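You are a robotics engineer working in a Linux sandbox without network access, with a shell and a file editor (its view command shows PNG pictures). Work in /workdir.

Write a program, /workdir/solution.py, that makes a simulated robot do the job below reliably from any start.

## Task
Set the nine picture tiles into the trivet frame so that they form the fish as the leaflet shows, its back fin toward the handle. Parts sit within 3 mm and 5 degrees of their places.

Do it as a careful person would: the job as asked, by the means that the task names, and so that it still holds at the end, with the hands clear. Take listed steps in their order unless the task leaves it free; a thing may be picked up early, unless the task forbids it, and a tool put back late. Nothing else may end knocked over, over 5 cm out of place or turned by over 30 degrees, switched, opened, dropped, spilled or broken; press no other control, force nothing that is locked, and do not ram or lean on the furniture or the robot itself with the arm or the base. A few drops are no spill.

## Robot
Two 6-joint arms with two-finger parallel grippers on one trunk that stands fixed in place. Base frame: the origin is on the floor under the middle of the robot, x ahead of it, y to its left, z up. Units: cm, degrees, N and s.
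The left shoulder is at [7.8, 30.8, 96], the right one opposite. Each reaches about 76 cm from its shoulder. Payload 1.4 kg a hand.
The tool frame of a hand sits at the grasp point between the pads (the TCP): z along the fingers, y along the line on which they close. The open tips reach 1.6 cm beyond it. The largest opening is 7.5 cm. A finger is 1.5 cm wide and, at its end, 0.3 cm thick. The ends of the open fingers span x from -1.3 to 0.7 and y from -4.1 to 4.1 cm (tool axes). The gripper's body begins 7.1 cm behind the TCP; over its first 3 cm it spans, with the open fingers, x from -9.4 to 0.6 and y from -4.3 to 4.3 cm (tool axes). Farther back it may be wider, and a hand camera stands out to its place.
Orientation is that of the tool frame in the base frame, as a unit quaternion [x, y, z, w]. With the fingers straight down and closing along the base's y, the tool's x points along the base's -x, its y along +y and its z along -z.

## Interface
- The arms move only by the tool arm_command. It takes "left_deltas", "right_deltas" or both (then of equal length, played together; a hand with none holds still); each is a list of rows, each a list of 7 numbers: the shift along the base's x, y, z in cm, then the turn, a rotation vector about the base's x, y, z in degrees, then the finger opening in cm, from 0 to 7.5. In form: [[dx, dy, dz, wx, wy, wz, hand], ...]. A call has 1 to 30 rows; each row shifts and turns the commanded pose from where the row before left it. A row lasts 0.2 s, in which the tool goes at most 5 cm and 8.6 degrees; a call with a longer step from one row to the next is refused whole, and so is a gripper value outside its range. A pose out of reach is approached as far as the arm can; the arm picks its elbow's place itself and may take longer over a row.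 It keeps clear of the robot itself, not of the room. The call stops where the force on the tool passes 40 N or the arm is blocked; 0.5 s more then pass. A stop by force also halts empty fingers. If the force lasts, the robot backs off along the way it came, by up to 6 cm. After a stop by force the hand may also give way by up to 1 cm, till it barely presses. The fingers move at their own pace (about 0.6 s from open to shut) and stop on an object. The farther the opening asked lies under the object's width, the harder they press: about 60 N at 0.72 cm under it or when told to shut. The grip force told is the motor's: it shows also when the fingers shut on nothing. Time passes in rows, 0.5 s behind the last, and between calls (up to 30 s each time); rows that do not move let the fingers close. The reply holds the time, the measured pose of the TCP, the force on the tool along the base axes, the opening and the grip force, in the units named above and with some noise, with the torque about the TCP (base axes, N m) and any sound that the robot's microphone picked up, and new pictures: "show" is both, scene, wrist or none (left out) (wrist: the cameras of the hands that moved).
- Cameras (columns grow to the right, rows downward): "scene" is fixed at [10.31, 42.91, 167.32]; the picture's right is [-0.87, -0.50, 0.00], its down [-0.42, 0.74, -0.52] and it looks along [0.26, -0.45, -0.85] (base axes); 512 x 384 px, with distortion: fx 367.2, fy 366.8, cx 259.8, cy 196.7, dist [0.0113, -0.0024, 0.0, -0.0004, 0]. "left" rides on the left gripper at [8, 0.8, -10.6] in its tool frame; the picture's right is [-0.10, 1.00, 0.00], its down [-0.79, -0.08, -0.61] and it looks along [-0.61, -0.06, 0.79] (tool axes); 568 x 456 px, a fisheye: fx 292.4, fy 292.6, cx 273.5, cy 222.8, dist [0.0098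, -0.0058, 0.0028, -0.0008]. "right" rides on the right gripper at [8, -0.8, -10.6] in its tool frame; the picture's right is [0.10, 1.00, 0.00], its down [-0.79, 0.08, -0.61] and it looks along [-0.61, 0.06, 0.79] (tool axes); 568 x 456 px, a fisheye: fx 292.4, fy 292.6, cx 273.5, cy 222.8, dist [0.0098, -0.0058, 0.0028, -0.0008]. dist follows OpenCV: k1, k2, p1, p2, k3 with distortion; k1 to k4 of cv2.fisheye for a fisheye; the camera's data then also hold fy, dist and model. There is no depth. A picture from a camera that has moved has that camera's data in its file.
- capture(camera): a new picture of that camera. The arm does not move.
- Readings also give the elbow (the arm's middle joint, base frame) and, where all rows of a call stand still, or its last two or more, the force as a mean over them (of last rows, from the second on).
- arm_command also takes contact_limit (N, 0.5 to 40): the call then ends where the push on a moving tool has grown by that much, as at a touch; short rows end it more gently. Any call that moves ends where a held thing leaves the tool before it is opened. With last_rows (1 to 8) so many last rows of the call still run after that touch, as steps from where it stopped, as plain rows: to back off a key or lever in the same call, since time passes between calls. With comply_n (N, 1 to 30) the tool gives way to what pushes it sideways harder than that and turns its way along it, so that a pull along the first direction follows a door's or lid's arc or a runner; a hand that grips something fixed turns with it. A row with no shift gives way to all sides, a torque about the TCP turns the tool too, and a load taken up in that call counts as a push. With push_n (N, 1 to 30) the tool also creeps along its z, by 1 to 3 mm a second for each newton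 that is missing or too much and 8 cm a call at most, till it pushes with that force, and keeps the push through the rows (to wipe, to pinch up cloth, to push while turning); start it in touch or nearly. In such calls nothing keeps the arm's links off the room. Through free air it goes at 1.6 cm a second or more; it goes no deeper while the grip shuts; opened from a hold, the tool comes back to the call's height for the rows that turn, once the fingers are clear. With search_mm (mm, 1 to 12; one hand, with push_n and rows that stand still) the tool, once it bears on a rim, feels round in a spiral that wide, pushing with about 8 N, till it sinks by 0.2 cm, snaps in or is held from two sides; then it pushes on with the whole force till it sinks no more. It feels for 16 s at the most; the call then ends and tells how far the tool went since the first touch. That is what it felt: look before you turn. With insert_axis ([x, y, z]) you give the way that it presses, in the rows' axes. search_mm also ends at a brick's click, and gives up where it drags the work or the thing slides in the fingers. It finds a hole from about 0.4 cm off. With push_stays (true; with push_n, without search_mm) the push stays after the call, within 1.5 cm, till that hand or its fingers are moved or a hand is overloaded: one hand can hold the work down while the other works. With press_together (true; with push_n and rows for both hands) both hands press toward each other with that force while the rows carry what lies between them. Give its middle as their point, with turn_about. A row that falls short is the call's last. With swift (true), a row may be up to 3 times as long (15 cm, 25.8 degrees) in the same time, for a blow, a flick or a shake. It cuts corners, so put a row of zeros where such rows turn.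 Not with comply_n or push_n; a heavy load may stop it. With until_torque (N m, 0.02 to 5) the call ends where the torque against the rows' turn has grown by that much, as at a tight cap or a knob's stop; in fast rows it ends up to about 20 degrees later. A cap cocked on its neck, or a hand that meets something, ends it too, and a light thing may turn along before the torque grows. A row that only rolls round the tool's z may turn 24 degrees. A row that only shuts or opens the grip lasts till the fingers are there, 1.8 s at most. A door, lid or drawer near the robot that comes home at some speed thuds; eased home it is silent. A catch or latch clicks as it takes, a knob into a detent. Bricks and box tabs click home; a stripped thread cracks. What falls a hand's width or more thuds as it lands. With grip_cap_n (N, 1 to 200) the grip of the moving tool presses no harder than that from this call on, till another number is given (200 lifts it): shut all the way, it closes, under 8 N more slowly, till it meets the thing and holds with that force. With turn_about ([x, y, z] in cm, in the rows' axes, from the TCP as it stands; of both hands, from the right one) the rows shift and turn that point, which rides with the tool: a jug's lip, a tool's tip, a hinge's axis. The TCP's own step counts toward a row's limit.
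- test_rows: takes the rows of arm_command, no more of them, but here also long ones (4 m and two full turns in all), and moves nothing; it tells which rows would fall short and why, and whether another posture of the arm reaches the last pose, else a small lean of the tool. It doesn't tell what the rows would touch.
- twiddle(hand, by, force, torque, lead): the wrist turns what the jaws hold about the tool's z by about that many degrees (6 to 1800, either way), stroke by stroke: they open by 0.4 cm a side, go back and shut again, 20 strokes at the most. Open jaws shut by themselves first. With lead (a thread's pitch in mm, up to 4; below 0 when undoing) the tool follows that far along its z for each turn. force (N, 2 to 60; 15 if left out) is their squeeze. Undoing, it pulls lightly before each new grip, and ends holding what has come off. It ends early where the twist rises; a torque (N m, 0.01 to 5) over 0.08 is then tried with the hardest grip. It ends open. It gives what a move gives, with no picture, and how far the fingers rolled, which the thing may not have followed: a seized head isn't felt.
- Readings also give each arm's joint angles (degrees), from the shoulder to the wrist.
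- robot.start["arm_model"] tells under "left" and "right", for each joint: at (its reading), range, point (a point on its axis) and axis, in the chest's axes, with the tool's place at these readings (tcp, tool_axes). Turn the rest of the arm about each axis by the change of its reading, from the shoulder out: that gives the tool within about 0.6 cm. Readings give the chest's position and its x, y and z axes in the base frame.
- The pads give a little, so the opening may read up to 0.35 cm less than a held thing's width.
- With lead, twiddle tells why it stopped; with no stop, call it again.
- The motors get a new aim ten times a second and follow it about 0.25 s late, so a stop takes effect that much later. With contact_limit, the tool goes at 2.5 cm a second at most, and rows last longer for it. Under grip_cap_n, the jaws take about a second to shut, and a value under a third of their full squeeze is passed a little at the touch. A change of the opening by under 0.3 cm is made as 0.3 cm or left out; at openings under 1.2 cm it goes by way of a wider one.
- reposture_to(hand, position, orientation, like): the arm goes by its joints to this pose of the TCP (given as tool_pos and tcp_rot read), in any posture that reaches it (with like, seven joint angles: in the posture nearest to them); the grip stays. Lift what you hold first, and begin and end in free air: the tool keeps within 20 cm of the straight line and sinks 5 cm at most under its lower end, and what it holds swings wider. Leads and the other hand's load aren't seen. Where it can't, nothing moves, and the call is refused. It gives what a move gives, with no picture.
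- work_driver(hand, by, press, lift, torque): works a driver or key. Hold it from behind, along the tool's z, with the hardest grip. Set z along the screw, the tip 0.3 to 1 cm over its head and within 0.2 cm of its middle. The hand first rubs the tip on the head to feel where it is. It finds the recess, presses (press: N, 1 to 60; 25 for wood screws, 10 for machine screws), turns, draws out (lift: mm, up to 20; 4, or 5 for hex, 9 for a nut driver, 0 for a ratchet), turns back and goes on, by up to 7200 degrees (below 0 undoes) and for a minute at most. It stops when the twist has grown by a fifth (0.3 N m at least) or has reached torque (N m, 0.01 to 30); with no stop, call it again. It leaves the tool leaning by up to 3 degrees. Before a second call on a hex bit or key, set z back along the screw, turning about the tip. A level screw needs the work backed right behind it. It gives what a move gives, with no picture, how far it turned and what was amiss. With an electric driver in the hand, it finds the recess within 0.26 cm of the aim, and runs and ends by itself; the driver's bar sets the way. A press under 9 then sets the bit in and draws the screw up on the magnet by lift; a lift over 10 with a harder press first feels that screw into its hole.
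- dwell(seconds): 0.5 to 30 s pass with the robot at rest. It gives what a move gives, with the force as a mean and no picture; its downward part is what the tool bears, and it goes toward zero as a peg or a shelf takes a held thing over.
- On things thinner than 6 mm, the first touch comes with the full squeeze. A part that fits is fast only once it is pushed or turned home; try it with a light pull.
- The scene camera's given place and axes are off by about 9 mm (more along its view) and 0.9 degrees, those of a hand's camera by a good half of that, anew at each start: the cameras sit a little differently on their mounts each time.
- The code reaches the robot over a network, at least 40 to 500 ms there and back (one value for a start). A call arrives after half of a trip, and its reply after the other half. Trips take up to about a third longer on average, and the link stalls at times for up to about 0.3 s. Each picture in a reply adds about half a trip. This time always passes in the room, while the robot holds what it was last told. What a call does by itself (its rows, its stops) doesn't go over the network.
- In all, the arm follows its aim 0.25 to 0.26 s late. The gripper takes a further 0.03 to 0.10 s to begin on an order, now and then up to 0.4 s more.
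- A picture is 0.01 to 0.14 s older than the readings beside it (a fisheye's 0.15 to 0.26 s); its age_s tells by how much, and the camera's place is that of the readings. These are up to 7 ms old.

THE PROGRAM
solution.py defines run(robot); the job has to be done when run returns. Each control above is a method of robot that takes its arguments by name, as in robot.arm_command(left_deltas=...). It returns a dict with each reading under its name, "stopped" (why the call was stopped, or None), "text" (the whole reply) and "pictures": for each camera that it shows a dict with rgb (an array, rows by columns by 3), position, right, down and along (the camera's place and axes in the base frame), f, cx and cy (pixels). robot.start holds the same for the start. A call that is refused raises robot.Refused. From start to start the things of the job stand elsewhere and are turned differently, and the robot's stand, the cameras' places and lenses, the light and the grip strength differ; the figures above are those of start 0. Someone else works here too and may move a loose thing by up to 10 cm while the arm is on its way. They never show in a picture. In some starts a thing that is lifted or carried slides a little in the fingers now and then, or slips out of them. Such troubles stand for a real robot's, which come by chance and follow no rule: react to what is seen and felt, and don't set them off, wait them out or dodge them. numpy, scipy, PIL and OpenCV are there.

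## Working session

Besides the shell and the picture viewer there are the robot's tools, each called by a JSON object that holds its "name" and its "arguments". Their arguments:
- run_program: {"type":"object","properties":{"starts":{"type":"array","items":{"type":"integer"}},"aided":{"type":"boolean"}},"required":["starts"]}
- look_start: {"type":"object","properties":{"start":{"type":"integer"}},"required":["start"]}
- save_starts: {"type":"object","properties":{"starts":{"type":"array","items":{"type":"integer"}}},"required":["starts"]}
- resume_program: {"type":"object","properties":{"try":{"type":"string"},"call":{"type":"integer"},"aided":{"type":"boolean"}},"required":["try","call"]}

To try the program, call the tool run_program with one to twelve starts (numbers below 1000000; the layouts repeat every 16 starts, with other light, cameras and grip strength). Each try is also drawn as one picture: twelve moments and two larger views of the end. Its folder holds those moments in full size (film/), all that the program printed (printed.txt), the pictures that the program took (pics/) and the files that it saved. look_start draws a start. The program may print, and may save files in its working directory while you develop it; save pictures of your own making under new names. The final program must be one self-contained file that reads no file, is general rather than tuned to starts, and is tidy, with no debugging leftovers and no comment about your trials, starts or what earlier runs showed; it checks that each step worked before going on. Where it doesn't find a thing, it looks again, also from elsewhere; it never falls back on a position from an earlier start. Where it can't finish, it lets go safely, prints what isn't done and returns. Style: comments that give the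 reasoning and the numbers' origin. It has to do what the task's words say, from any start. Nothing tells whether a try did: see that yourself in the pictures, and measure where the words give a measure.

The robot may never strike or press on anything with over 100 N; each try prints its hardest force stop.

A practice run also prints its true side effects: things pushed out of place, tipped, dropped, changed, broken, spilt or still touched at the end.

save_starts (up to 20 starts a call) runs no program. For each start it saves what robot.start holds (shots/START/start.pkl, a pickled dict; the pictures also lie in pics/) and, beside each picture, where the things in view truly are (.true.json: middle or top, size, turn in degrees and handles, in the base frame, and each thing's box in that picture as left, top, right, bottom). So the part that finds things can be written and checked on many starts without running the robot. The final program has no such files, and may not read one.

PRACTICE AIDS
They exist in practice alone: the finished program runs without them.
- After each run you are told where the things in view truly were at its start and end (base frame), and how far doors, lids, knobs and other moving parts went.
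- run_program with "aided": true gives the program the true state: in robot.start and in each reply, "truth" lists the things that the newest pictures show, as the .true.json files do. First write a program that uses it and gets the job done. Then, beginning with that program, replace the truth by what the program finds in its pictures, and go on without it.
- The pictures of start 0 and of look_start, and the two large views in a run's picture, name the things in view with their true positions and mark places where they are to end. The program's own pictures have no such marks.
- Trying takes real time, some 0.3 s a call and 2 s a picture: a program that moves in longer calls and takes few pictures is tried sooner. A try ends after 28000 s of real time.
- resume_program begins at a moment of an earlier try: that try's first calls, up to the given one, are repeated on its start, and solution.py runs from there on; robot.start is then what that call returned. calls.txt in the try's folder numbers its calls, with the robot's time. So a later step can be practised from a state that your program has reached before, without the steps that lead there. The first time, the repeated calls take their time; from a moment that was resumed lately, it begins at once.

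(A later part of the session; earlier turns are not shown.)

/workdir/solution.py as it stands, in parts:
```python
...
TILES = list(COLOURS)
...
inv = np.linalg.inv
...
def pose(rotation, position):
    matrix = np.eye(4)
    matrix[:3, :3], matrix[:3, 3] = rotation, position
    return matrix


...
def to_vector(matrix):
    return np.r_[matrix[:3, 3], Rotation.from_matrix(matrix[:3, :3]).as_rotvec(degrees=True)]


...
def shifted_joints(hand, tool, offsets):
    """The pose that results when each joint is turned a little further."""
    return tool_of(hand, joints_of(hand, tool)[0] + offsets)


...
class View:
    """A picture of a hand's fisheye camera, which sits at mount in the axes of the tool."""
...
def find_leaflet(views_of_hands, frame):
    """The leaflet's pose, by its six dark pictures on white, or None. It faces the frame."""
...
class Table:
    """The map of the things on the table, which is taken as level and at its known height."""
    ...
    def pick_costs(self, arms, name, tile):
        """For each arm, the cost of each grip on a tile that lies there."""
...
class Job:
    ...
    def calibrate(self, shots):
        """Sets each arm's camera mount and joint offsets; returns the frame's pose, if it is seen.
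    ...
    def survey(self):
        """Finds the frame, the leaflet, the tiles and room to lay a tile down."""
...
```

```bash
cd /workdir && sed -n 760,1200p solution.py
```

```text
    """Nothing is left to try."""


def hand_pose(x, y, z, yaw, lean):
    """A hand with its fingers down, tipped forward by lean; at yaw 0 its camera trails along -x."""
    return level(x, y, z, yaw) @ turned((0, 180 - lean, 0))


class Arm:
    """One arm. All poses are true ones: the readings with the joint offsets added."""

    ROW_SHIFT, ROW_TURN = 3.5, 8.0      # a little under what a row may do
    SLOW_SHIFT = 0.6    # 3 cm a second, wherever something may be touched
    MOST_LAG = 1.6      # in free air the tool rests within a cm of its aim; each cm more is about 6 N
    SAG = 1.0           # how much lower it may hang besides, with a load and at full stretch

    def __init__(self, hand, robot, readings):
        self.hand, self.robot, self.readings = hand, robot, readings
        self.offsets = np.zeros(6)
        self.opening = WIDE_OPEN
        self.aim = self.read()[:3, 3]       # the sum of all orders, which the tool trails
        picture = readings['pictures'][hand]
        axes = Rotation.from_matrix(np.column_stack([picture[k] for k in ('right', 'down', 'along')]))
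        self.mount = inv(self.read()) @ pose(axes.as_matrix(), picture['position'])

    def read(self):
        return pose(Rotation.from_quat(self.readings[self.hand + '_tcp_rot']).as_matrix(),
                    self.readings[self.hand + '_tool_pos'])

    def tool(self):
        return shifted_joints(self.hand, self.read(), self.offsets)

    def gap(self):
        return self.readings[self.hand + '_opening']

    def holds(self):
        """Whether the fingers stand on a tile's width. The pads give by up to 0.35 cm."""
        return self.opening == SQUEEZE and abs(self.gap() + 0.1 - 2 * HALF) < 0.4

    def strain(self, tools):
        """For poses: 0 well inside the arm's range, 1 at the end of what it can use, more beyond.

        It starts 15 degrees from a joint's limit or 4 cm from full stretch, and is 1 at 2 degrees
        or 0.4 cm, which leaves room for the last corrections.
        """
        joints, spare = joints_of(self.hand, tools)
        joints = joints - self.offsets
        degrees_left = np.minimum(joints - JOINT_LOW, JOINT_HIGH - joints).min(-1)
        return np.maximum(np.maximum((15 - degrees_left) / 13, (4 - spare) / 3.6), 0)

    def line(self, start, end, row_shift=ROW_SHIFT):
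        """Poses a row apart from start to end, turning the way round that the wrist can."""
        first, last = joints_of(self.hand, np.array([start, end]))[0]
        by_joints = (last - first)[[0, 5]].sum()
        turn = by_joints + (yaw_of(end @ inv(start)) - by_joints + 180) % 360 - 180
        tip = to_vector(level(yaw=-turn) @ end @ inv(start))[3:]
        shift = (end - start)[:3, 3]
        count = int(max(norm(shift) / row_shift, (abs(turn) + norm(tip)) / self.ROW_TURN)) + 1
        return np.array([moved(start, t * shift, level(yaw=t * turn) @ turned(t * tip))
                         for t in np.arange(1, count + 1) / count])

    def rows(self, path):
        """The rows that lead from where the hand is along these poses."""
        read = [self.read()] + [shifted_joints(self.hand, tool, -self.offsets) for tool in path]
        return [[*map(float, (b - a)[:3, 3]), *map(float, to_vector(b @ inv(a))[3:]), self.opening]
                for a, b in zip(read, read[1:])]

    def send(self, rows):
        """Plays rows; returns why the call was stopped, if it was."""
        for first in range(0, len(rows), 30):
            part = rows[first:first + 30]
            try:
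                self.readings.update(self.robot.arm_command(**{self.hand + '_deltas': part}))
            except self.robot.Refused as refusal:
                return str(refusal)
            self.aim = self.aim + np.sum(part, 0)[:3]
            short = 'as far as' in self.readings['text']    # only the text tells of a shortfall
            if stopped := 'out of reach' if short else self.readings['stopped']:
                self.aim = self.read()[:3, 3]
                return stopped
        return None

    def lag(self):
        return self.aim - self.read()[:3, 3]

    def relax(self):
        """Takes the aim back to where the tool is, so that it no longer presses on anything."""
        count = int(norm(self.lag()) / self.ROW_SHIFT) + 1
        self.send([[*map(float, -self.lag() / count), 0.0, 0.0, 0.0, self.opening]] * count)

    def follow(self, path):
        stopped = self.send(self.rows(path))
        if not stopped and norm(self.lag() - np.clip(self.lag(), 0, (0, 0, self.SAG))) > self.MOST_LAG:
            stopped = 'something is in its way'
            self.relax()
        if stopped:
            raise Trouble(f'the {self.hand} hand was stopped: {stopped}')

    def move(self, target):
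        self.follow(self.line(self.tool(), target))

    def ease(self, target):
        self.follow(self.line(self.tool(), target, self.SLOW_SHIFT))

    def settle(self, target, across, height, turn=1.0, tries=10):
        """Creeps to a pose until it is within these tolerances; returns whether it is.

        The joints' friction swallows a few millimetres of each order and then gives all at once,
        so each step takes only a part of what is missing.
        """
        for _ in range(tries):
            tool = self.tool()
            shift, twist = (target - tool)[:3, 3], to_vector(target @ inv(tool))[3:]
            if norm(shift[:2]) < across and abs(shift[2]) < height and norm(twist) < turn:
                return True
            share = max(0.7, 1 - 0.3 / norm(shift))
            self.ease(moved(tool, share * shift, turned(share * twist)))
        return False

    def set_fingers(self, opening):
        self.opening = opening
        self.send([[0.0] * 6 + [opening]] * 2)

    def picture(self):
        """A picture at rest: the arm still swings when a move returns, and pictures are 0.2 s old."""
        for _ in range(4):
            before = self.read()
            self.readings.update(self.robot.dwell(seconds=0.5))
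            if norm((self.read() - before)[:3, 3]) < 0.15:
                break
        self.readings.update(self.robot.capture(camera=self.hand))
        return self.readings['pictures'][self.hand]

    def look(self):
        return View(self.picture(), self.tool(), self.mount, self.gap())


# ------------------------------------------------------------------------------- planning
APPROACH = 6.3      # 0.75 cm of room at each side of a tile
SQUEEZE = 4.1       # 0.65 cm under a tile's width: nearly the full grip force
RELEASE = 5.2       # the tile falls freely, and the fingertips hardly reach over the next one
DEPTH = 0.7         # how far the fingertips reach down a tile's sides; it then has 1.1 cm to drop
HOVER = 4.5         # over a lying tile; a carried one then clears the seated ones by 1.8 cm

# Ways to grip a tile: each side; leaning forward, which reaches further; in the middle or
# nearer to the camera, which does too. Upright and in the middle is best.
WAYS = list(itertools.product(range(0, 360, 90), range(0, 46, 5), (0.0, 1.2)))
FROM_TIP = level(-TIP_NEAR, 0, -TIP_END)    # the TCP as seen from the lowest edge of the fingertips
GRIPS = np.array([level(yaw=side) @ hand_pose(-0.4 - back, 0, -DEPTH, 0, lean) @ FROM_TIP
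                  for side, lean, back in WAYS])
# A leaning hand's camera sees the tile edge-on and misjudges its distance. That matters little
# when picking and much over the pocket: rather than lean by 35 degrees there, grip anew.
PICK_COSTS = np.array([(lean / 35) ** 2 + 0.25 * back for _, lean, back in WAYS])
PLACE_COSTS = np.array([(lean / 24) ** 3 + 0.25 * back for _, lean, back in WAYS])
REGRIP_COST = 2.0
FAR_SIDE = 28.0     # how far a hand may reach across the middle and stay clear of the parked one

# The hand's outline in the tool's axes: the fingertips, open and shut, then body, wrist and camera.
FINGERTIPS = np.array([(x, side * y, TIP_END) for x in (TIP_NEAR, TIP_FAR) for side in (-1, 1)
                       for y in (APPROACH / 2, APPROACH / 2 + 0.45)])
SHUT_TIPS = np.array([(x, y, z) for y in (-0.35, 0.35)
                      for x, z in ((TIP_NEAR, TIP_END), (TIP_FAR, TIP_END), (TIP_NEAR, TIP_END - 0.5))])
HAND_BODY = np.array([(x, side * y, z) for side in (-1, 1) for x, y, z in (
    (-9.4, 4.3, -7.1), (-9.4, 4.5, -11), (0.6, 6, -6), (-8, 4, -22),
    (7, 2.5, -8), (10, 2.5, -11), (8, 2.5, -13))])
WHOLE_HAND = np.vstack([FINGERTIPS[[1, 3]], HAND_BODY])     # two outer corners do for the tips


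def box_distance(thing, points, low, high):
    """How far points are from a box in a thing's axes; below 0 inside it."""
    local = apply(inv(thing), points)
    return np.maximum(low - local, local - high).max(-1)


def points_of(tools, outline):
    return outline @ tools[..., :3, :3].swapaxes(-1, -2) + tools[..., None, :3, 3]


class Table:
    """The map of the things on the table, which is taken as level and at its known height."""

    def __init__(self, frame, leaflet):
        self.frame, self.leaflet = frame, leaflet
        self.loose = {}         # name: pose, as last seen
        self.seated = []        # names
        self.spots = None       # where a tile's top may be when it is laid down in between

    def home(self, name):
        return self.frame @ pocket(name)

    def others(self, name):
        return [tile for other, tile in self.loose.items() if other != name]

    def room_to_leaflet(self, tools):
        if self.leaflet is None:
            return np.full(tools.shape[:-2], 99.0)
        x, y, z = np.moveaxis(points_of(inv(self.leaflet) @ tools, WHOLE_HAND), -1, 0)
        slope = np.radians(LEAFLET_SLOPE)
        return np.max([z * np.cos(slope) - x * np.sin(slope), abs(y) - LEAFLET_HALF,
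                       z - LEAFLET_TOP, x - LEAFLET_DEPTH], 0).min(-1)

    def room_to_things(self, points, name):
        """The distance of points from the frame and from all tiles but this one."""
        boxes = [(self.frame, (-FRAME_HALF, -FRAME_HALF, -9), (FRAME_HALF, FRAME_HALF, RIM_TOP)),
                 (self.frame, (0, -HANDLE_HALF, -9), (HANDLE_END, HANDLE_HALF, RIM_TOP))]
        boxes += [(tile, (-HALF, -HALF, -9), (HALF, HALF, 0))
                  for tile in self.others(name) + [self.home(other) for other in self.seated]]
        return np.min([box_distance(thing, points, low, high) for thing, low, high in boxes], 0)

    def cost(self, arm, tools, most_strain=0.85):
        """How awkward poses are for an arm; infinite out of range, at the leaflet or the other arm.

        A plan keeps 0.8 cm off the leaflet and some range to spare. With a higher most_strain,
        it is asked whether what was planned can still be carried out.
        """
        costs, usable = np.full(tools.shape[:-2], np.inf), arm.strain(tools) < most_strain
        tools = tools[usable]
        strain = np.maximum(arm.strain(tools), arm.strain(raised(tools, HOVER)))
        room = np.minimum(self.room_to_leaflet(tools), FAR_SIDE + SIDES[arm.hand] * tools[:, 1, 3])
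        costs[usable] = np.where((strain < most_strain) & (room > 1.65 - most_strain),
                                 2 * strain ** 2 + np.maximum(3 - room, 0), np.inf)
        return costs

    def off_centre(self, tile):
        """How far a tile's middle is from the frame's, along the frame's sides."""
        return abs(apply(inv(self.frame), tile[:3, 3])[:2]).max()

    def grips_on(self, tile):
        """A tile that has fallen into a wrong pocket is taken higher up, to clear the rim."""
        sunk = self.off_centre(tile) < RIM_INSIDE and tile[2, 3] < TABLE + SEATED_TOP + 0.3
        return raised(GRIPS, 0.25 * sunk)

    def pick_costs(self, arms, name, tile):
        """For each arm, the cost of each grip on a tile that lies there."""
        tools = tile @ self.grips_on(tile)
        fingers = self.room_to_things(points_of(tools, FINGERTIPS), name).min(-1)
        body = self.room_to_things(points_of(tools, HAND_BODY), name).min(-1)
        # Fingers with under 0.6 cm of room may graze a neighbour, which is better avoided.
        crowding = np.where((fingers > 0.1) & (body > 0.5), 2 * np.maximum(0.6 - fingers, 0), np.inf)
        return np.array([self.cost(arm, tools) + crowding + PICK_COSTS for arm in arms])

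    def find_spots(self, views):
        """Notes the places with 4 cm of table all round.

        Table is what is white in most pictures, or lies under the frame or a tile.
        """
        points = apply(level(*self.frame[:3, 3]) @ level(2), grid(20, 38, 1))
        votes = sum(shown * np.where(colours.min(-1) > 0.72, 1.0, -0.7)
                    for colours, shown in (view.from_above(np.eye(4), points) for view in views))
        table = (votes > 0) | (self.room_to_things(points, None) < 2)
        if self.leaflet is not None:
            behind = (0, -LEAFLET_HALF, -9), (99, LEAFLET_HALF, 9)
            table &= box_distance(self.leaflet, points, *behind) > 1
        room = cv2.distanceTransform(np.pad(table, 1).astype(np.uint8), cv2.DIST_L2, 5)[1:-1, 1:-1]
        self.spots = points[::2, ::2][room[::2, ::2] > 4] + (0, 0, THICK)

    def free_spots(self, name):
        """Poses in which a tile could be laid down with room for the fingers all round."""
        spots = self.spots[self.room_to_things(self.spots - (0, 0, 1), name) > APPROACH / 2 + 1.4]
        return np.reshape([level(*spot, yaw) for spot in spots for yaw in range(0, 360, 15)], (-1, 4, 4))

    def nearest_spot(self, arm, name, held):
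        """Where an arm can best lay down the tile that it holds."""
        spots = self.free_spots(name)
        tools = spots @ inv(held)
        costs = self.cost(arm, tools) + 0.1 * norm(tools - arm.tool(), axis=(1, 2))
        if not np.isfinite(costs).any():
            raise Trouble(f'there is no room to lay the {name} tile down')
        return spots[costs.argmin()]

    def viewpoints(self, arms, point):
        """Two arms' poses, from different sides, whose pictures show the table round (x, y)."""
        yaws, leans = np.array(list(itertools.product(range(0, 360, 20), range(0, 46, 15)))).T
        # The free part of the picture has its middle on a line just in front of the fingertips.
        tools = np.array([hand_pose(*point, TABLE + THICK, yaw, lean) @ level(-2.5, 0, -17)
                          for yaw, lean in zip(yaws, leans)])
        costs = np.array([self.cost(arm, tools) + (leans / 30) ** 2 + 0.2 * arm.strain(tools)
                          + 0.01 * norm(tools[:, :3, 3] - arm_base(arm.hand), axis=1) for arm in arms])
        for _ in range(2):
            arm, best = np.unravel_index(costs.argmin(), costs.shape)
            if np.isfinite(costs[arm, best]):
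                yield arms[arm], tools[best]
            costs[:, np.cos(np.radians(yaws - yaws[best])) > 0.6] = np.inf

    def route(self, arm, start, end):
        """A path that stays in range and off the leaflet: straight, or drawn in toward the shoulder."""
        def drawn_in(tool, radius):
            away = (tool[:3, 3] - arm_base(arm.hand)) * (1, 1, 0)
            return level(*away * min(radius / norm(away) - 1, 0)) @ tool

        least_room = min(2.5, self.room_to_leaflet(np.array([start, end])).min() - 0.1)
        most_strain = max(0.9, arm.strain(np.array([start, end])).max() + 0.01)
        for radii in ((), (44, None), (None, 44), (44, 44), (36, 36)):
            stops = [drawn_in(tool, radius) for tool, radius in zip((start, end), radii) if radius]
            path = np.concatenate([arm.line(a, b) for a, b in zip([start] + stops, stops + [end])])
            if arm.strain(path).max() < most_strain and self.room_to_leaflet(path).min() > least_room:
                return path
        raise Trouble(f'no clear way for the {arm.hand} hand')

    def plan(self, arms, name, failed):
        """The next transfer for a tile: (arm, index of the grip, spot), with spot None for its pocket.

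        A tile that no single grip takes to its pocket is laid down in between, where it can be
        taken again by another side or by the other hand. failed counts the grips that went wrong.
        """
        places = np.array([self.cost(arm, self.home(name) @ GRIPS) + PLACE_COSTS for arm in arms])
        picks = self.pick_costs(arms, name, self.loose[name])
        picks += [[0.5 * failed.count((arm.hand, way[0])) ** 2 for way in WAYS] for arm in arms]
        costs, spot = picks + places, None
        if costs.min() > REGRIP_COST:
            spots = self.free_spots(name)
            there = np.stack([self.cost(arm, spots[:, None] @ GRIPS) for arm in arms], 1)
            distances = norm((spots - self.loose[name])[:, :3, 3], axis=1)
            first = picks + there + REGRIP_COST + 0.01 * distances[:, None, None]
            # The room for the second grip takes long to work out, so the likeliest spots come first.
            least = first.min((1, 2)) + (there + PICK_COSTS + places).min((1, 2))
            for k in least.argsort()[:300]:
                if least[k] >= costs.min():
                    break
                total = first[k] + (self.pick_costs(arms, name, spots[k]) + places).min()
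                if total.min() < costs.min():
                    costs, spot = total, spots[k]
        arm, way = np.unravel_index(costs.argmin(), costs.shape)
        if not np.isfinite(costs.min()):
            raise Trouble(f'no hand can take the {name} tile to its place')
        return arms[arm], way, spot


# -------------------------------------------------------------------------------- the job
# Poses (x, y, z, yaw, lean) of the left hand, mirrored for the right. From a round of lookouts
# the two cameras see the table in front of the robot from three angles each.
ROUNDS_OF_LOOKOUTS = [[(27, 27, 98, 0, 0), (39, 26, 98, 0, 25), (38, 14, 97, -22, 32)],
                      [(33, 14, 100, -30, 10), (40, 30, 101, -35, 25), (30, 20, 96, 10, 25)]]
PARKED = (21, 47, 97, 20, 0)       # beside the table, out of the other arm's way
# Searched to 16 cm all round, these points cover what the arms can reach.
SEARCH_POINTS = [(x, y) for y in (-20, 20, 0, -38, 38) for x in (54, 34)]
NUDGE_REACH = 2.0       # a tile that is further off its pocket is picked up again
MOST_NUDGES, MOST_STEPS = 5, 30     # for one tile; a plain one takes two steps, fetch and deliver
CARRYING = TABLE + THICK + HOVER    # the height of a carried tile's top


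def mirrored(hand, x, y, z, yaw, lean):
    return hand_pose(x, y * SIDES[hand], z, yaw * SIDES[hand], lean)


def difference(first, second):
    """How far two poses are apart, in cm; five degrees count as one."""
    change = to_vector(inv(first) @ second)
    return max(norm(change[:3]), norm(change[3:]) / 5)


def corner_error(offset):
    """How far a tile's worst corner is from its place along the pocket's sides."""
    return abs(offset[:2, 3]).max() + HALF * np.radians(abs(yaw_of(offset)))


def sits(offset, eye):
    """Whether a tile is down in its pocket; offset and the camera's place are in the pocket's axes.

    One that has caught on a rib tilts by 6 degrees, or lies 0.5 cm too high and as far to the side.
    From 16 cm, the tilt is seen to 2 degrees and the depth to 0.3 cm, and worse from further off.
    So the place is judged by where the corners show in the plane that the tile should lie in.
    """
    places = np.array([(x, y, 0) for x in (-HALF, HALF) for y in (-HALF, HALF)])
    corners = apply(offset, places)
    in_plane = eye + (corners - eye) * eye[2] / (eye[2] - corners[:, 2:])
    return (tilt_of(offset) < 0.22 * norm(eye) and offset[2, 3] < 0.024 * norm(eye)
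            and abs(in_plane - places).max() < 0.33)


def overhang(offset):
    """The side on which a tile's underside sticks out of its pocket most.

    Returns a pose at the pocket's edge, x outward, where a push would bring the tile in, and
    how far out it is.
    """
    turns = [level(yaw=yaw) for yaw in range(0, 360, 90)]
    corners = [(HALF, HALF, -THICK), (HALF, -HALF, -THICK)]
    out = np.array([apply(inv(turn) @ offset @ turn, corners)[:, 0] - HALF for turn in turns])
    side = out.max(1).argmax()
    left, right = out[side]
    # A push toward the corner that is further out also turns the tile straight.
    return turns[side] @ level(HALF, 0.7 * HALF * (left - right) / (abs(left) + abs(right))), out.max()


class Job:
    def __init__(self, robot):
        self.readings = dict(robot.start)
        self.arms = [Arm(hand, robot, self.readings) for hand in SIDES]
        self.table = None
        self.working = None     # the arm that is not parked
        self.carrier = None     # the arm that holds a tile
        self.held = None        # that tile's pose in the tool's axes
        self.spot = None        # where it is to be laid down; None for its pocket
        self.doubt = None       # a place round which things are not as the map has them
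        self.grips = []         # the grips (hand, side) that have been tried on the present tile
        self.deliveries = 0     # how often it has been brought to its pocket in the present grip
        self.nudges = 0         # how often it has been nudged since

    # ---- looking over the table
    def calibrate(self, shots):
        """Sets each arm's camera mount and joint offsets; returns the frame's pose, if it is seen.

        shots holds each arm's pictures, each with the tool's pose as read.
        """
        sightings, first, handle = [], None, np.zeros(4)
        for arm in self.arms:
            mount = find_mount([View(*shot, arm.mount) for shot in shots[arm]], arm.mount)
            if mount is None:
                return None
            arm.mount = mount
            for picture, read in shots[arm]:
                view = View(picture, read, mount).beside_hand()
                fits = (fit_frame(view, guess, *UNCALIBRATED)
                        for guess in guess_frame(view, level(45, 0, TABLE), 25, 35))
                frame, covariance = next(filter(None, fits), (None, None))
                if frame is not None:
                    # All sightings are turned like the first; then they vote on the handle's side.
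                    first = frame if first is None else first
                    quarters = level(yaw=90 * round(yaw_of(inv(frame) @ first) / 90))
                    turn = np.kron(np.eye(2), quarters[:3, :3])
                    handle += handle_side(view, frame @ quarters)
                    sightings.append((arm.hand, read, inv(read) @ frame @ quarters,
                                      turn.T @ covariance @ turn))
        hands = [hand for hand, *_ in sightings]
        if min(map(hands.count, SIDES)) < 2 or handle.max() < 0.5:
            return None
        offsets, frame = fit_joint_offsets(sightings, first)
        for arm in self.arms:
            arm.offsets = offsets[arm.hand]
        return frame @ level(yaw=90 * handle.argmax())

    def look_out(self):
        """Starts the map with the frame and the leaflet; returns the pictures, hands alternating."""
        shots = {arm: [] for arm in self.arms}
        for arm in self.arms:
            arm.move(mirrored(arm.hand, *PARKED))
        for lookouts in ROUNDS_OF_LOOKOUTS:
            for arm in self.arms:
                for place in lookouts:
                    with contextlib.suppress(Trouble):      # a picture from short of it serves as well
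```

```bash
cd /workdir && sed -n 1200,1620p solution.py
```

```text
                    with contextlib.suppress(Trouble):      # a picture from short of it serves as well
                        arm.move(mirrored(arm.hand, *place))
                    shots[arm].append((arm.picture(), arm.read()))
                arm.move(mirrored(arm.hand, *PARKED))
            if (frame := self.calibrate(shots)) is None:
                continue
            views = [[View(picture, shifted_joints(arm.hand, read, arm.offsets), arm.mount)
                      for picture, read in shots[arm]] for arm in self.arms]
            self.table = Table(frame, find_leaflet(views, frame))
            if self.table.leaflet is not None:
                break
        if self.table is None:
            raise GiveUp('the frame is not in sight')
        return [view for pair in zip(*views) for view in pair]

    def survey(self):
        """Finds the frame, the leaflet, the tiles and room to lay a tile down."""
        views = self.look_out()
        for name in TILES:
            found = []
            for view in views[2:] + views[:2]:      # the middle lookouts show the most
                plane = level(42, view.camera[1, 3], TABLE + THICK)
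                found.append(best_tile(view, name, guess_tiles(view, name, plane, 30, 32),
                                       slack=(0.5, 2.0), reaches=(4, 3, 2, 2)))
                if found[-1][1] > SURE_MATCH:
                    break
            tile, _ = max(found, key=lambda fit: fit[1])
            if tile is not None:
                self.table.loose[name] = level(*tile[:2, 3], TABLE + THICK, yaw_of(tile))
        self.table.find_spots(views)
        # A tile that isn't on the map would be in the way unawares.
        for name in TILES:
            if name not in self.table.loose:
                with contextlib.suppress(Trouble, GiveUp):      # it is sought again in its turn
                    self.seek(name)

    def views_round(self, points):
        """Pictures of these points, each from two sides, taken as they are asked for."""
        for point in points:
            for arm, tool in self.table.viewpoints(self.arms, point):
                self.travel(arm, tool)
                yield arm.look(), point

    def sight_frame(self, view, expected, tiles):
        """The frame's pose in a picture, which also goes on the map, or None.

        tiles are those that are not on the map; they may hide parts of it.
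        """
        hiding = list(self.table.loose.values()) + tiles
        frame = find_frame(view, expected, self.table.seated, hiding)
        if frame is not None:
            self.table.frame = level(*frame[:2, 3], TABLE, yaw_of(frame))
        return frame

    def enter(self, view, name, tile):
        """Puts a loose tile on the map; returns its pose in the picture, levelled if it lies level.

        An arm's idea of height is up to 1 cm off. So on the map the height is the table's or,
        for a tile that lies on the frame, is taken from the frame.
        """
        table = self.table
        table.loose.pop(name, None)
        # The tilt is seen to 5 degrees at worst. Leaning on the rim or on a tile makes 13 or more.
        flat = tilt_of(tile) < 9 and tile[2, 3] < TABLE + THICK + 1.3
        if flat and table.off_centre(tile) > FRAME_HALF + 1.5:
            table.loose[name] = level(*tile[:2, 3], TABLE + THICK, yaw_of(tile))
            return levelled(tile)
        frame = self.sight_frame(view, table.frame, [tile])
        mapped = tile if frame is None else table.frame @ inv(frame) @ tile
        lowest = TABLE + (SEATED_TOP if table.off_centre(mapped) < RIM_INSIDE else THICK)
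        mapped = raised(mapped, max(lowest - mapped[2, 3], 0))
        if tilt_of(mapped) > 4:
            table.loose[name] = mapped
            return tile
        table.loose[name] = levelled(mapped)
        return levelled(tile)

    def seek(self, name):
        """Looks about until a tile is found, and the frame too where it should be in sight.

        The likeliest places come first. The other tiles that turn up are entered as well.
        """
        table = self.table
        likely = [self.doubt, table.loose.pop(name, None), table.frame]
        self.doubt = None
        points = [place[:2, 3] for place in likely if place is not None] + SEARCH_POINTS
        for view, point in self.views_round(points):
            far_from_frame = norm(table.frame[:2, 3] - point) > 2 * FRAME_HALF
            frame_known = far_from_frame or self.sight_frame(view, table.frame, []) is not None
            for other in self.missing():
                # One that has slipped may lie on the frame, a little higher.
                for height in (THICK, SEATED_TOP + 0.5) if other == name else (THICK,):
                    tile = find_tile(view, other, level(*point, TABLE + height), 16)
                    if tile is not None:
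                        self.enter(view, other, tile)
                        break
            if name in table.loose and frame_known:
                return
        raise GiveUp(f'the {name} tile is not to be found')

    # ---- moving about
    def rise(self, arm):
        """Straight up to carrying height."""
        height = CARRYING - DEPTH - points_of(arm.tool(), FINGERTIPS)[:, 2].min()
        if height > 0.5:
            arm.move(raised(arm.tool(), height))

    def travel(self, arm, target):
        """Takes a hand across the table, at carrying height or above, with the other one parked."""
        if self.working not in (None, arm):
            self.park()
        self.working = arm
        self.rise(arm)
        arm.follow(self.table.route(arm, arm.tool(), target))

    def park(self):
        if self.working:
            self.travel(self.working, mirrored(self.working.hand, *PARKED))
        self.working = None

    # ---- one tile
    def sight_tile(self, arm, name, expected):
        """A loose tile's pose as this arm sees it from near."""
        view = arm.look()
        tile = find_tile(view, name, expected)
        if tile is None:
            raise Trouble(f'the {name} tile is not where it was')
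        return self.enter(view, name, tile)

    def fetch(self, name):
        """Grips and lifts a tile, unless it turns out to have moved."""
        table = self.table
        arm, way, self.spot = table.plan(self.arms, name, self.grips)
        expected, arm.opening = table.loose[name], APPROACH
        grip = table.grips_on(expected)[way]
        self.travel(arm, raised(expected @ grip, HOVER))
        tile = self.sight_tile(arm, name, expected)
        if difference(expected, tile) > 2:      # more than the two arms' maps differ by
            return
        # The fingers go down beside the tile only once a look from just above it agrees.
        for height, across, upright in ((DEPTH + 1.0, 0.3, 0.4), (0, 0.2, 0.1)):
            for _ in range(3):
                arm.settle(raised(tile @ grip, height), across, upright, 1.5)
                expected, tile = tile, self.sight_tile(arm, name, tile)
                if difference(expected, tile) > 1:
                    return
                miss = (raised(tile @ grip, height) - arm.tool())[:3, 3]
                if norm(miss[:2]) < across + 0.2 and abs(miss[2]) < upright + 0.08:
                    break
        held = inv(arm.tool()) @ tile
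        self.grips.append((arm.hand, WAYS[way][0]))
        self.deliveries = self.nudges = 0
        arm.set_fingers(SQUEEZE)
        self.carrier, self.held = arm, level(y=-held[1, 3]) @ held      # the fingers centre it
        del table.loose[name]
        if arm.holds():
            self.rise(arm)
        if not arm.holds():
            raise Trouble(f'the {name} tile is not in the fingers')

    def sight_load(self, name):
        """Finds the held tile, which may have slid, in a new picture; returns the picture."""
        arm = self.carrier
        view, tool = arm.look(), arm.tool()
        tile = find_tile(view, name, tool @ self.held, 3) if arm.holds() else None
        if tile is None:
            raise Trouble(f'the {name} tile does not show in the fingers')
        self.held = inv(tool) @ tile
        return view

    def seek_frame(self, name):
        """Looks for the frame from higher up, past the held tile."""
        arm, expected = self.carrier, self.table.frame
        for _, tool in self.table.viewpoints([arm], expected[:2, 3]):
            self.travel(arm, tool)
            if self.sight_frame(self.sight_load(name), expected, [arm.tool() @ self.held]) is not None:
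                return

    def let_go(self, opening):
        arm, self.carrier = self.carrier, None
        arm.set_fingers(opening)
        self.rise(arm)

    def lay_down(self, name, spot):
        """Puts the held tile on the table. The arm is soft: some millimetres too deep are a touch."""
        arm, table = self.carrier, self.table
        try:
            self.travel(arm, raised(spot, HOVER) @ inv(self.held))
            arm.ease(spot @ inv(self.held))
        except Trouble:
            if self.carrier.holds():
                table.spots = table.spots[norm(table.spots - spot[:3, 3], axis=1) > HALF]
            raise
        arm.relax()
        table.loose[name] = spot
        self.let_go(APPROACH)

    def drop_height(self, name):
        """How low the held tile can go over its pocket and stay 0.2 cm above the ribs.

        The fingertips, whose ends are known less well, stay 0.5 cm above the rim or the seated
        tiles: else they would shove the frame as they open.
        """
        tips = apply(inv(self.held), FINGERTIPS)
        beside = [inv(pocket(name)) @ pocket(other) for other in self.table.seated]
        over_tile = any(abs(apply(inv(tile), tips)[:, :2]).max(1).min() < HALF + 0.3 for tile in beside)
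        below_tips = 0 if over_tile else RIM_TOP - SEATED_TOP
        return max(below_tips + 0.5 - tips[:, 2].min(), RIB_TOP - FLOOR + 0.2)

    def insert(self, name):
        """Lines the held tile up just over its pocket and lets it drop in."""
        arm, frame = self.carrier, self.table.frame

        def over_pocket(height):
            return frame @ raised(pocket(name), height) @ inv(self.held)

        def measure():
            view = self.sight_load(name)
            seen = self.sight_frame(view, frame, [arm.tool() @ self.held])
            if seen is None:
                self.seek_frame(name)
            if seen is None or difference(frame, seen) > 2:
                raise Trouble('the frame is not where it was')
            return seen

        self.travel(arm, over_pocket(CARRYING - TABLE - SEATED_TOP))
        frame = measure()
        if not np.isfinite(self.table.cost(arm, over_pocket(1), 1.0)):
            raise Trouble(f'the {name} tile cannot be brought to its pocket as it is held')
        # It comes into line while it is still above the seated tiles.
        arm.settle(over_pocket(THICK + 0.6), 0.15, 0.4, 1.2)
        frame = measure()
        # The ribs' roofs lead in a tile that is up to 0.3 cm off, and measuring and letting go
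        # add about 0.1 cm. The joints stick and slip, so each try is allowed a little more.
        for tolerance in (0.11, 0.12, 0.13, 0.15, 0.17, 0.2):
            height = self.drop_height(name)
            arm.settle(over_pocket(height), 0.06, 0.12, 0.7, 6)
            frame = measure()
            offset = inv(frame @ pocket(name)) @ arm.tool() @ self.held
            in_line = corner_error(offset) < tolerance and tilt_of(offset) < 3
            if in_line and -0.15 < offset[2, 3] - height < 0.25:
                self.let_go(RELEASE)
                self.check_seat(arm.look(), name)
                return
        raise Trouble(f'the {name} tile does not come into line with its pocket')

    def deliver(self, name):
        """Takes the held tile where it was planned to go.

        If it can't get there as it is held, or after three tries at its pocket, it is laid down
        to be gripped anew.
        """
        arm, table = self.carrier, self.table
        target = table.home(name) if self.spot is None else self.spot
        self.deliveries += 1
        if (self.deliveries > (3 if self.spot is None else 1)
                or not np.isfinite(table.cost(arm, target @ inv(self.held), 0.95))):
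            self.lay_down(name, table.nearest_spot(arm, name, self.held))
        elif self.spot is None:
            self.insert(name)
        else:
            self.lay_down(name, self.spot)
            self.grips.pop()        # this one served

    def check_seat(self, view, name):
        """Enters a tile as seated if the picture shows it down in its pocket, else as loose.

        Returns the pocket's pose as seen.
        """
        table = self.table
        if name in table.seated:
            table.seated.remove(name)
        table.loose.pop(name, None)
        tile = find_tile(view, name, table.home(name), 5)
        if tile is None:
            raise Trouble(f'the {name} tile does not show in the frame')
        frame = self.sight_frame(view, table.frame, [tile])
        if frame is None:
            raise Trouble('the frame is not where it was')
        home = frame @ pocket(name)
        if sits(inv(home) @ tile, apply(inv(home), view.camera[:3, 3])):
            table.seated.append(name)
        else:
            table.loose[name] = table.home(name) @ inv(home) @ tile
        return home

    def off_pocket(self, name):
        return inv(self.table.home(name)) @ self.table.loose[name]

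    def nudge(self, name):
        """Pushes a tile that has caught on a rib or on the rim into its pocket, from the side."""
        table = self.table
        # The hand has to reach the pocket's middle, to look, and the spot beside the tile.
        hands = np.array([hand_pose(0, 0, 0, yaw, lean) @ FROM_TIP for yaw, lean, _ in WAYS])
        stops = [level(), level(*overhang(self.off_pocket(name))[0][:3, 3] * 1.6)]
        costs = [sum(table.cost(arm, table.home(name) @ stop @ hands) for stop in stops) + PLACE_COSTS
                 for arm in self.arms]
        arm, way = np.unravel_index(np.argmin(costs), np.shape(costs))
        self.nudges += 1
        if not np.isfinite(costs[arm][way]):
            return
        arm, hand = self.arms[arm], hands[way]
        arm.opening = APPROACH
        self.travel(arm, raised(table.home(name) @ hand, CARRYING - TABLE - SEATED_TOP))
        home = self.check_seat(arm.look(), name)
        if name in table.seated or corner_error(self.off_pocket(name)) > NUDGE_REACH:
            return
        edge, out = overhang(self.off_pocket(name))
        front = apply(inv(level(yaw=yaw_of(edge))) @ hand, SHUT_TIPS)[:, 0].min()

        def tips_at(distance, height):
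            return home @ level(*apply(edge, (distance - front, 0, height))) @ hand

        # The tips go down to just under the level of the seated tiles. If they land on one,
        # they must only rest on it: friction holds back a soft arm that presses.
        arm.opening = 0.0
        arm.move(tips_at(out + 0.8, 2.5))
        arm.settle(tips_at(out + 0.8, 1.0), 0.2, 0.3, 2.0)
        arm.ease(tips_at(out + 0.8, -0.3))
        arm.relax()
        height = (arm.tool() - tips_at(out + 0.8, 0))[2, 3] + 0.05
        # Each try pushes a little further; the pocket stops the tile and the arm gives way.
        for distance in (out + 0.2, -0.15 * self.nudges):
            arm.settle(tips_at(distance, height), 0.1, 0.2, 3.0, 4)
        arm.move(tips_at(0.2, 2.5))
        arm.opening = APPROACH
        arm.move(raised(home @ hand, CARRYING - TABLE - SEATED_TOP))
        self.check_seat(arm.look(), name)

    def take_stock(self):
        """After trouble: notes where to look, and whether the tile is still in the fingers."""
        arm = self.working
        if self.carrier and not self.carrier.holds():
            arm, self.carrier = self.carrier, None
            arm.set_fingers(RELEASE)
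        if arm:
            self.doubt = arm.tool()

    def set_tile(self, name):
        """Takes the step that the state of things calls for until the tile is seated."""
        table = self.table
        self.doubt, self.grips, self.nudges = None, [], 0
        for _ in range(MOST_STEPS):
            if name in table.seated:
                return
            try:
                if self.carrier:
                    self.deliver(name)
                elif self.doubt is not None or name not in table.loose:
                    self.seek(name)
                elif corner_error(self.off_pocket(name)) < NUDGE_REACH and self.nudges < MOST_NUDGES:
                    self.nudge(name)
                else:
                    self.fetch(name)
            except Trouble as trouble:
                print(f'Setting the {name} tile: {trouble}.')
                self.take_stock()
        if name not in table.seated:
            raise GiveUp(f'it is not seated after {MOST_STEPS} steps')

    def missing(self):
        return [name for name in TILES if self.table is None or name not in self.table.seated]

    def inspect(self):
        """Looks at the whole fish; a tile that doesn't show in its pocket is seated no more."""
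        unconfirmed = list(self.table.seated)
        with contextlib.suppress(Trouble):
            for view, _ in self.views_round([self.table.frame[:2, 3]]):
                for name in unconfirmed:
                    with contextlib.suppress(Trouble):
                        self.check_seat(view, name)
                if not (unconfirmed := [name for name in unconfirmed if name not in self.table.seated]):
                    return

    def put_away(self, name):
        """Lays the tile down if it is still held. With nowhere to go, it is let go where it is."""
        for _ in range(5):
            try:
                if self.carrier:
                    self.lay_down(name, self.table.nearest_spot(self.carrier, name, self.held))
                return
            except Trouble as trouble:
                print(f'Laying the {name} tile down: {trouble}.')
                self.take_stock()
        if self.carrier:
            with contextlib.suppress(Trouble):
                self.carrier.ease(raised(self.carrier.tool(), -HOVER))
            self.let_go(APPROACH)

    def set_missing(self):
        """Sets the tiles in the leaflet's order. One that fails doesn't hold up the others."""
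        for name in self.missing():
            try:
                self.set_tile(name)
            except GiveUp as trouble:
                print(f'Leaving the {name} tile: {trouble}.')
                self.put_away(name)

    def clear_hands(self):
        """Takes the hands away from the work."""
        for _ in range(3):
            try:
                return self.park()
            except Trouble as trouble:
                print(f'Clearing the hands: {trouble}.')


def run(robot):
    job = Job(robot)
    try:
        job.survey()
        job.set_missing()
        job.inspect()
        job.set_missing()
    except (Trouble, GiveUp) as trouble:
        print(f'Giving up: {trouble}.')
    job.clear_hands()
    if job.missing():
        print(f'Not set in the frame: {", ".join(job.missing())}.')
    else:
        print('All nine tiles are seated.')
```

```bash
cd /workdir && cat t43.py | head -40; ls runs/041_start717 | head; grep -n "as far as\|reach" runs/041_start716/calls.txt | head; head -c 600 runs/041_start716/calls.txt
```

```text
import glob,cv2,json,sys,numpy as np
d=sys.argv[1]
fs=sorted(glob.glob(d+'/pics/*.png'),key=lambda f:int(f.split('/')[-1].split('_')[0]))[3:]
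caps=[int(l.split()[0]) for l in open(d+'/calls.txt') if 'capture' in l]
D=dict(zip(caps,fs))
if len(sys.argv)==2: print(' | '.join(f"{n}{f.split('_')[-1][0]} "+','.join('%.0f'%v for v in json.load(open(f[:-3]+'json'))['position']) for n,f in D.items()))
else:
    ims=[]
    for n in map(int,sys.argv[2:]):
        im=cv2.imread(D[n])[20:380,70:490].copy(); cv2.putText(im,str(n),(5,20),0,0.7,(0,0,255),2); ims.append(im)
    while len(ims)%3: ims.append(0*ims[0])
    cv2.imwrite('pics/m.png',np.vstack([np.hstack(ims[i:i+3]) for i in range(0,len(ims),3)]))
calls.txt
film
film.png
pics
printed.txt
solution.py
1 1.2 s arm_command
2 3.8 s arm_command
3 5.7 s arm_command
4 6.8 s dwell
5 6.9 s capture
6 8.3 s arm_command
7 9.4 s dwell
8 9.5 s capture
9 11.0 s arm_command
10 12.1 s dwell
11 12.2 s capture
12 15.1 s arm_command
13 16.9 s arm_command
14 18.0 s dwell
15 18.1 s capture
16 19.6 s arm_command
17 20.7 s dwell
18 20.8 s capture
19 22.3 s arm_command
20 23.4 s dwell
21 23.5 s capture
22 26.3 s arm_command
23 45.5 s arm_command
24 46.6 s dwell
25 46.7 s capture
26 48.8 s arm_command
27 49.9 s dwell
28 50.0 s capture
29 51.6 s arm_command
30 52.4 s arm_command
31 53.5 s dwell
32 53.6 s capture
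33 
```

```bash
cd /workdir && export OMP_NUM_THREADS=1 OPENBLAS_NUM_THREADS=1; python3 t43.py runs/041_start717 2>&1 | head -120
```

```text
5l 19,28,109 | 8l 27,27,104 | 11l 27,19,102 | 15r 19,-28,108 | 18r 27,-27,104 | 21r 27,-19,102 | 26r 48,-10,93 | 30r 48,-10,90 | 34r 48,-10,88 | 45r 36,-14,86 | 49r 36,-14,83 | 53r 36,-14,82 | 59r 44,2,86 | 62r 43,2,85 | 70r 43,2,83 | 74r 43,2,85 | 79l 51,15,84 | 82l 47,23,97 | 85l 52,6,84 | 88l 52,5,81 | 92l 52,5,79 | 96l 53,5,79 | 109r 51,-30,87 | 112r 51,-30,84 | 116r 51,-30,82 | 122r 44,-4,87 | 125r 44,-3,86 | 132r 44,-3,85 | 136r 44,-3,87 | 140r 41,3,86 | 144r 41,2,83 | 149r 41,2,82 | 161r 37,-18,88 | 164r 37,-18,86 | 175r 37,-18,84 | 181r 45,-9,88 | 185r 44,-9,87 | 193r 44,-9,86 | 197r 45,-8,88 | 200r 25,-17,89 | 204r 25,-17,85 | 208r 25,-17,84 | 213r 40,2,88 | 216r 39,2,87 | 224r 39,2,86 | 233r 39,2,86 | 241r 39,2,86 | 250r 39,2,86 | 254r 39,2,88 | 257r 37,3,89 | 260r 37,3,86 | 265r 37,3,84 | 271r 52,-15,88 | 275r 52,-15,87 | 283r 52,-15,86 | 291r 52,-15,86 | 295r 52,-15,88 | 298r 49,-23,88 | 303r 49,-23,86 | 311r 49,-23,84 | 317r 39,-9,88 | 321r 39,-9,87 | 326r 40,-9,86 | 330r 40,-9,88 | 334r 49,-35,90 | 337r 49,-35,88 | 343r 49,-35,86 | 355r 48,-35,91 | 359r 48,-35,87 | 363r 48,-35,86 | 369r 36,2,90 | 375r 35,2,89 | 383r 36,2,88 | 388r 36,2,89 | 393l 31,34,90 | 397l 32,34,86 | 401l 32,33,85 | 406l 35,-2,89 | 411l 35,-2,89 | 419l 35,-2,87 | 427l 35,-2,88 | 431l 35,-2,89 | 436r 49,-44,92 | 439r 49,-44,90 | 443r 49,-44,88 | 449r 47,-16,93 | 453r 46,-16,91 | 459r 46,-16,90 | 463r 46,-16,92 | 467r 34,-10,98
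```

```bash
cd /workdir && cat t41.py | head -60; cat runs/041_start717/pics/$(ls runs/041_start717/pics | grep json | sed -n 5p); ls runs/041_start717/pics | head -20; ls shots | head -50
```

```text
# an unaided run's pictures, refitted
from rl import *
import sys
class Plain:
    def __init__(s,d):
        fs=sorted(glob.glob(d+'/pics/*.json'),key=lambda f:int(f.split('/')[-1].split('_')[0]))[3:]
        s.f=dict(zip([int(l.split()[0]) for l in open(d+'/calls.txt') if 'capture' in l],fs))
        st=Run('runs/029_start606').L[0]['reply']
        s.nom={h:inv(toolread(st,h))@cam(st['pictures'][h]) for h in SIDES}
        s.mount={h:find_mount([View(s.pic(n),s.read(n),s.nom[h]) for n in list(s.f)[:6] if s.hand(n)==h],s.nom[h]) for h in SIDES}
    def hand(s,n): return s.f[n].split('_')[-1][:-5]
    def pic(s,n): p=json.load(open(s.f[n])); p['rgb']=cv2.imread(s.f[n][:-4]+'png')[...,::-1]; return p
    def read(s,n): return cam(json.load(open(s.f[n])))@inv(s.nom[s.hand(n)])
    def view(s,n,op=4.7): return View(s.pic(n),s.read(n),s.mount[s.hand(n)],op)
if __name__=='__main__':
    P=Plain('runs/028_start606')
    print({h:to_vector(inv(P.nom[h])@P.mount[h]) for h in SIDES})
    for n in (86,89,98,102):
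        v=P.view(n); tool=P.read(n)
        y=find_tile(v,'yellow',level(tool[0,3],tool[1,3],tool[2,3]-0.9 if n<100 else 77.5),5); t=find_tile(v,'teal',level(46.5,11.5,77.5),5)
        print(n,'tool',tool[:3,3],'yellow in teal',to_vector(inv(t)@y),'tips in yellow',apply(inv(y)@tool,FINGERTIPS)[:,2],'tips in teal',apply(inv(t)@tool,FINGERTIPS)[:,2].min())
{"position": [27.28, 26.78, 104.34], "right": [0.0889, 0.9953, 0.038], "down": [0.4648, -0.0752, 0.8822], "along": [0.881, -0.0608, -0.4692], "f": 292.4, "cx": 273.5, "cy": 222.8, "fy": 292.6, "dist": [0.0098, -0.0058, 0.0028, -0.0008], "model": "fisheye", "age_s": 0.242}000_left.json
000_left.png
000_right.json
000_right.png
000_scene.json
000_scene.png
006_left.json
006_left.png
009_left.json
009_left.png
013_left.json
013_left.png
018_right.json
018_right.png
021_right.json
021_right.png
025_right.json
025_right.png
031_right.json
031_right.png
0
1
10
11
12
13
14
15
2
3
4
5
6
7
8
9
```

{"name": "save_starts", "arguments": {"starts": [717,716]}}

```text
shots/717: start.pkl, pics/000_scene.true.json, pics/000_right.true.json, pics/000_left.true.json
shots/716: start.pkl, pics/000_scene.true.json, pics/000_right.true.json, pics/000_left.true.json
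```

```bash
cd /workdir && export OMP_NUM_THREADS=1 OPENBLAS_NUM_THREADS=1; cat > t47.py <<'EOF'
# replay the survey of an unaided run offline
import sys,glob,json,pickle,cv2,numpy as np
import solution as S
from solution import *
np.set_printoptions(precision=2,suppress=True,linewidth=160)
def cam(p):
    R=Rotation.from_matrix(np.column_stack([p[k] for k in ('right','down','along')])).as_matrix(); return pose(R,p['position'])
def replay(d,start):
    class Rb: pass
    rb=Rb(); rb.start=pickle.load(open(f'shots/{start}/start.pkl','rb'))
    job=Job(rb)
    fs=sorted(glob.glob(d+'/pics/*.json'),key=lambda f:int(f.split('/')[-1].split('_')[0]))[3:]
    def pic(f): p=json.load(open(f)); p['rgb']=cv2.imread(f[:-4]+'png')[...,::-1]; return p
    nom={a.hand:a.mount for a in job.arms}
    shots={a:[(pic(f),cam(pic(f))@inv(nom[a.hand])) for f in fs[:6] if a.hand in f.split('/')[-1]] for a in job.arms}
    def look_out():
        frame=job.calibrate(shots)
        views=[[View(p,shifted_joints(a.hand,r,a.offsets),a.mount) for p,r in shots[a]] for a in job.arms]
        job.table=Table(frame,find_leaflet(views,frame))
        return [v for pair in zip(*views) for v in pair]
    job.look_out=look_out; job.seek=lambda n:print('would seek',n)
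    job.survey()
    return job
if __name__=='__main__':
    job=replay(sys.argv[1],sys.argv[2]); T=job.table
    print('frame',to_vector(T.frame),'leaflet',to_vector(T.leaflet)); print([a.offsets for a in job.arms])
    for n,t in T.loose.items(): print(n,to_vector(t))
    pickle.dump((T,[(a.offsets,a.mount) for a in job.arms]),open('/tmp/T.pkl','wb'))
    for n in TILES:
        pk=T.pick_costs(job.arms,n,T.loose[n]); print(n,'usable grips',np.isfinite(pk).sum(1),pk.min(1))
EOF
python3 t47.py runs/041_start717 717; python3 t47.py runs/041_start716 716; python3 t43.py runs/041_start717 11 79 82 85 88 96
```

```text
frame [52.11 -3.58 75.    0.    0.   -0.42] leaflet [73.68 -3.27 75.    0.    0.   -6.  ]
[array([-0.  , -0.78, -0.58, -1.51, -0.41, -0.97]), array([-0.74, -0.53, -0.35, -0.58, -0.41,  3.12])]
teal [  50.26  -17.59   76.5    -0.     -0.   -167.17]
yellow [  66.25   15.82   76.5    -0.     -0.   -171.93]
blue [ 50.25  12.37  76.5    0.     0.   -41.71]
pink [ 37.57 -15.46  76.5    0.     0.     9.38]
orange [ 41.21  14.04  76.5    0.     0.   -19.61]
green [ 60.14 -18.29  76.5    0.     0.    26.77]
purple [ 56.13 -27.56  76.5    0.     0.   136.98]
red [ 41.17  26.12  76.5    0.     0.   -37.65]
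grey [ 48.1  -37.1   76.5    0.     0.     8.05]
teal usable grips [ 2 59] [2.51 0.  ]
yellow usable grips [6 0] [1.38  inf]
blue usable grips [49  7] [0.01 1.28]
pink usable grips [19 49] [0.58 0.  ]
orange usable grips [57 11] [0.   0.73]
green usable grips [ 0 12] [ inf 0.52]
purple usable grips [ 0 34] [ inf 0.19]
red usable grips [41  3] [0.   2.06]
grey usable grips [ 0 52] [inf  0.]
frame [41.2  -3.45 75.    0.    0.   -0.83] leaflet [60.4  -2.78 75.    0.    0.   -4.  ]
[array([-0.02, -0.59, -0.35, -0.25, -0.41, -2.07]), array([-1.54, -0.05, -0.03,  1.36, -0.12,  0.04])]
teal [ 45.17 -23.59  76.5    0.     0.   -64.72]
yellow [  54.49   15.55   76.5    -0.     -0.   -133.  ]
blue [ 46.24  24.22  76.5    0.     0.   133.06]
pink [ 36.29 -21.46  76.5    0.     0.    65.03]
orange [ 46.21  11.44  76.5    0.     0.   162.37]
green [ 54.18 -24.    76.5    0.     0.   156.69]
purple [ 26.71  -9.29  76.5    0.     0.   -48.82]
red [ 36.79  12.67  76.5    0.     0.   150.92]
grey [ 48.45 -31.72  76.5    0.     0.     3.94]
teal usable grips [ 2 51] [2.18 0.  ]
yellow usable grips [39  2] [0.19 2.14]
blue usable grips [40  1] [0.   2.78]
pink usable grips [ 9 40] [1.31 0.  ]
orange usable grips [56 11] [0.   0.91]
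green usable grips [ 0 37] [ inf 0.33]
purple usable grips [52 56] [0. 0.]
red usable grips [59 15] [0.   0.33]
grey usable grips [ 0 58] [inf  0.]
```

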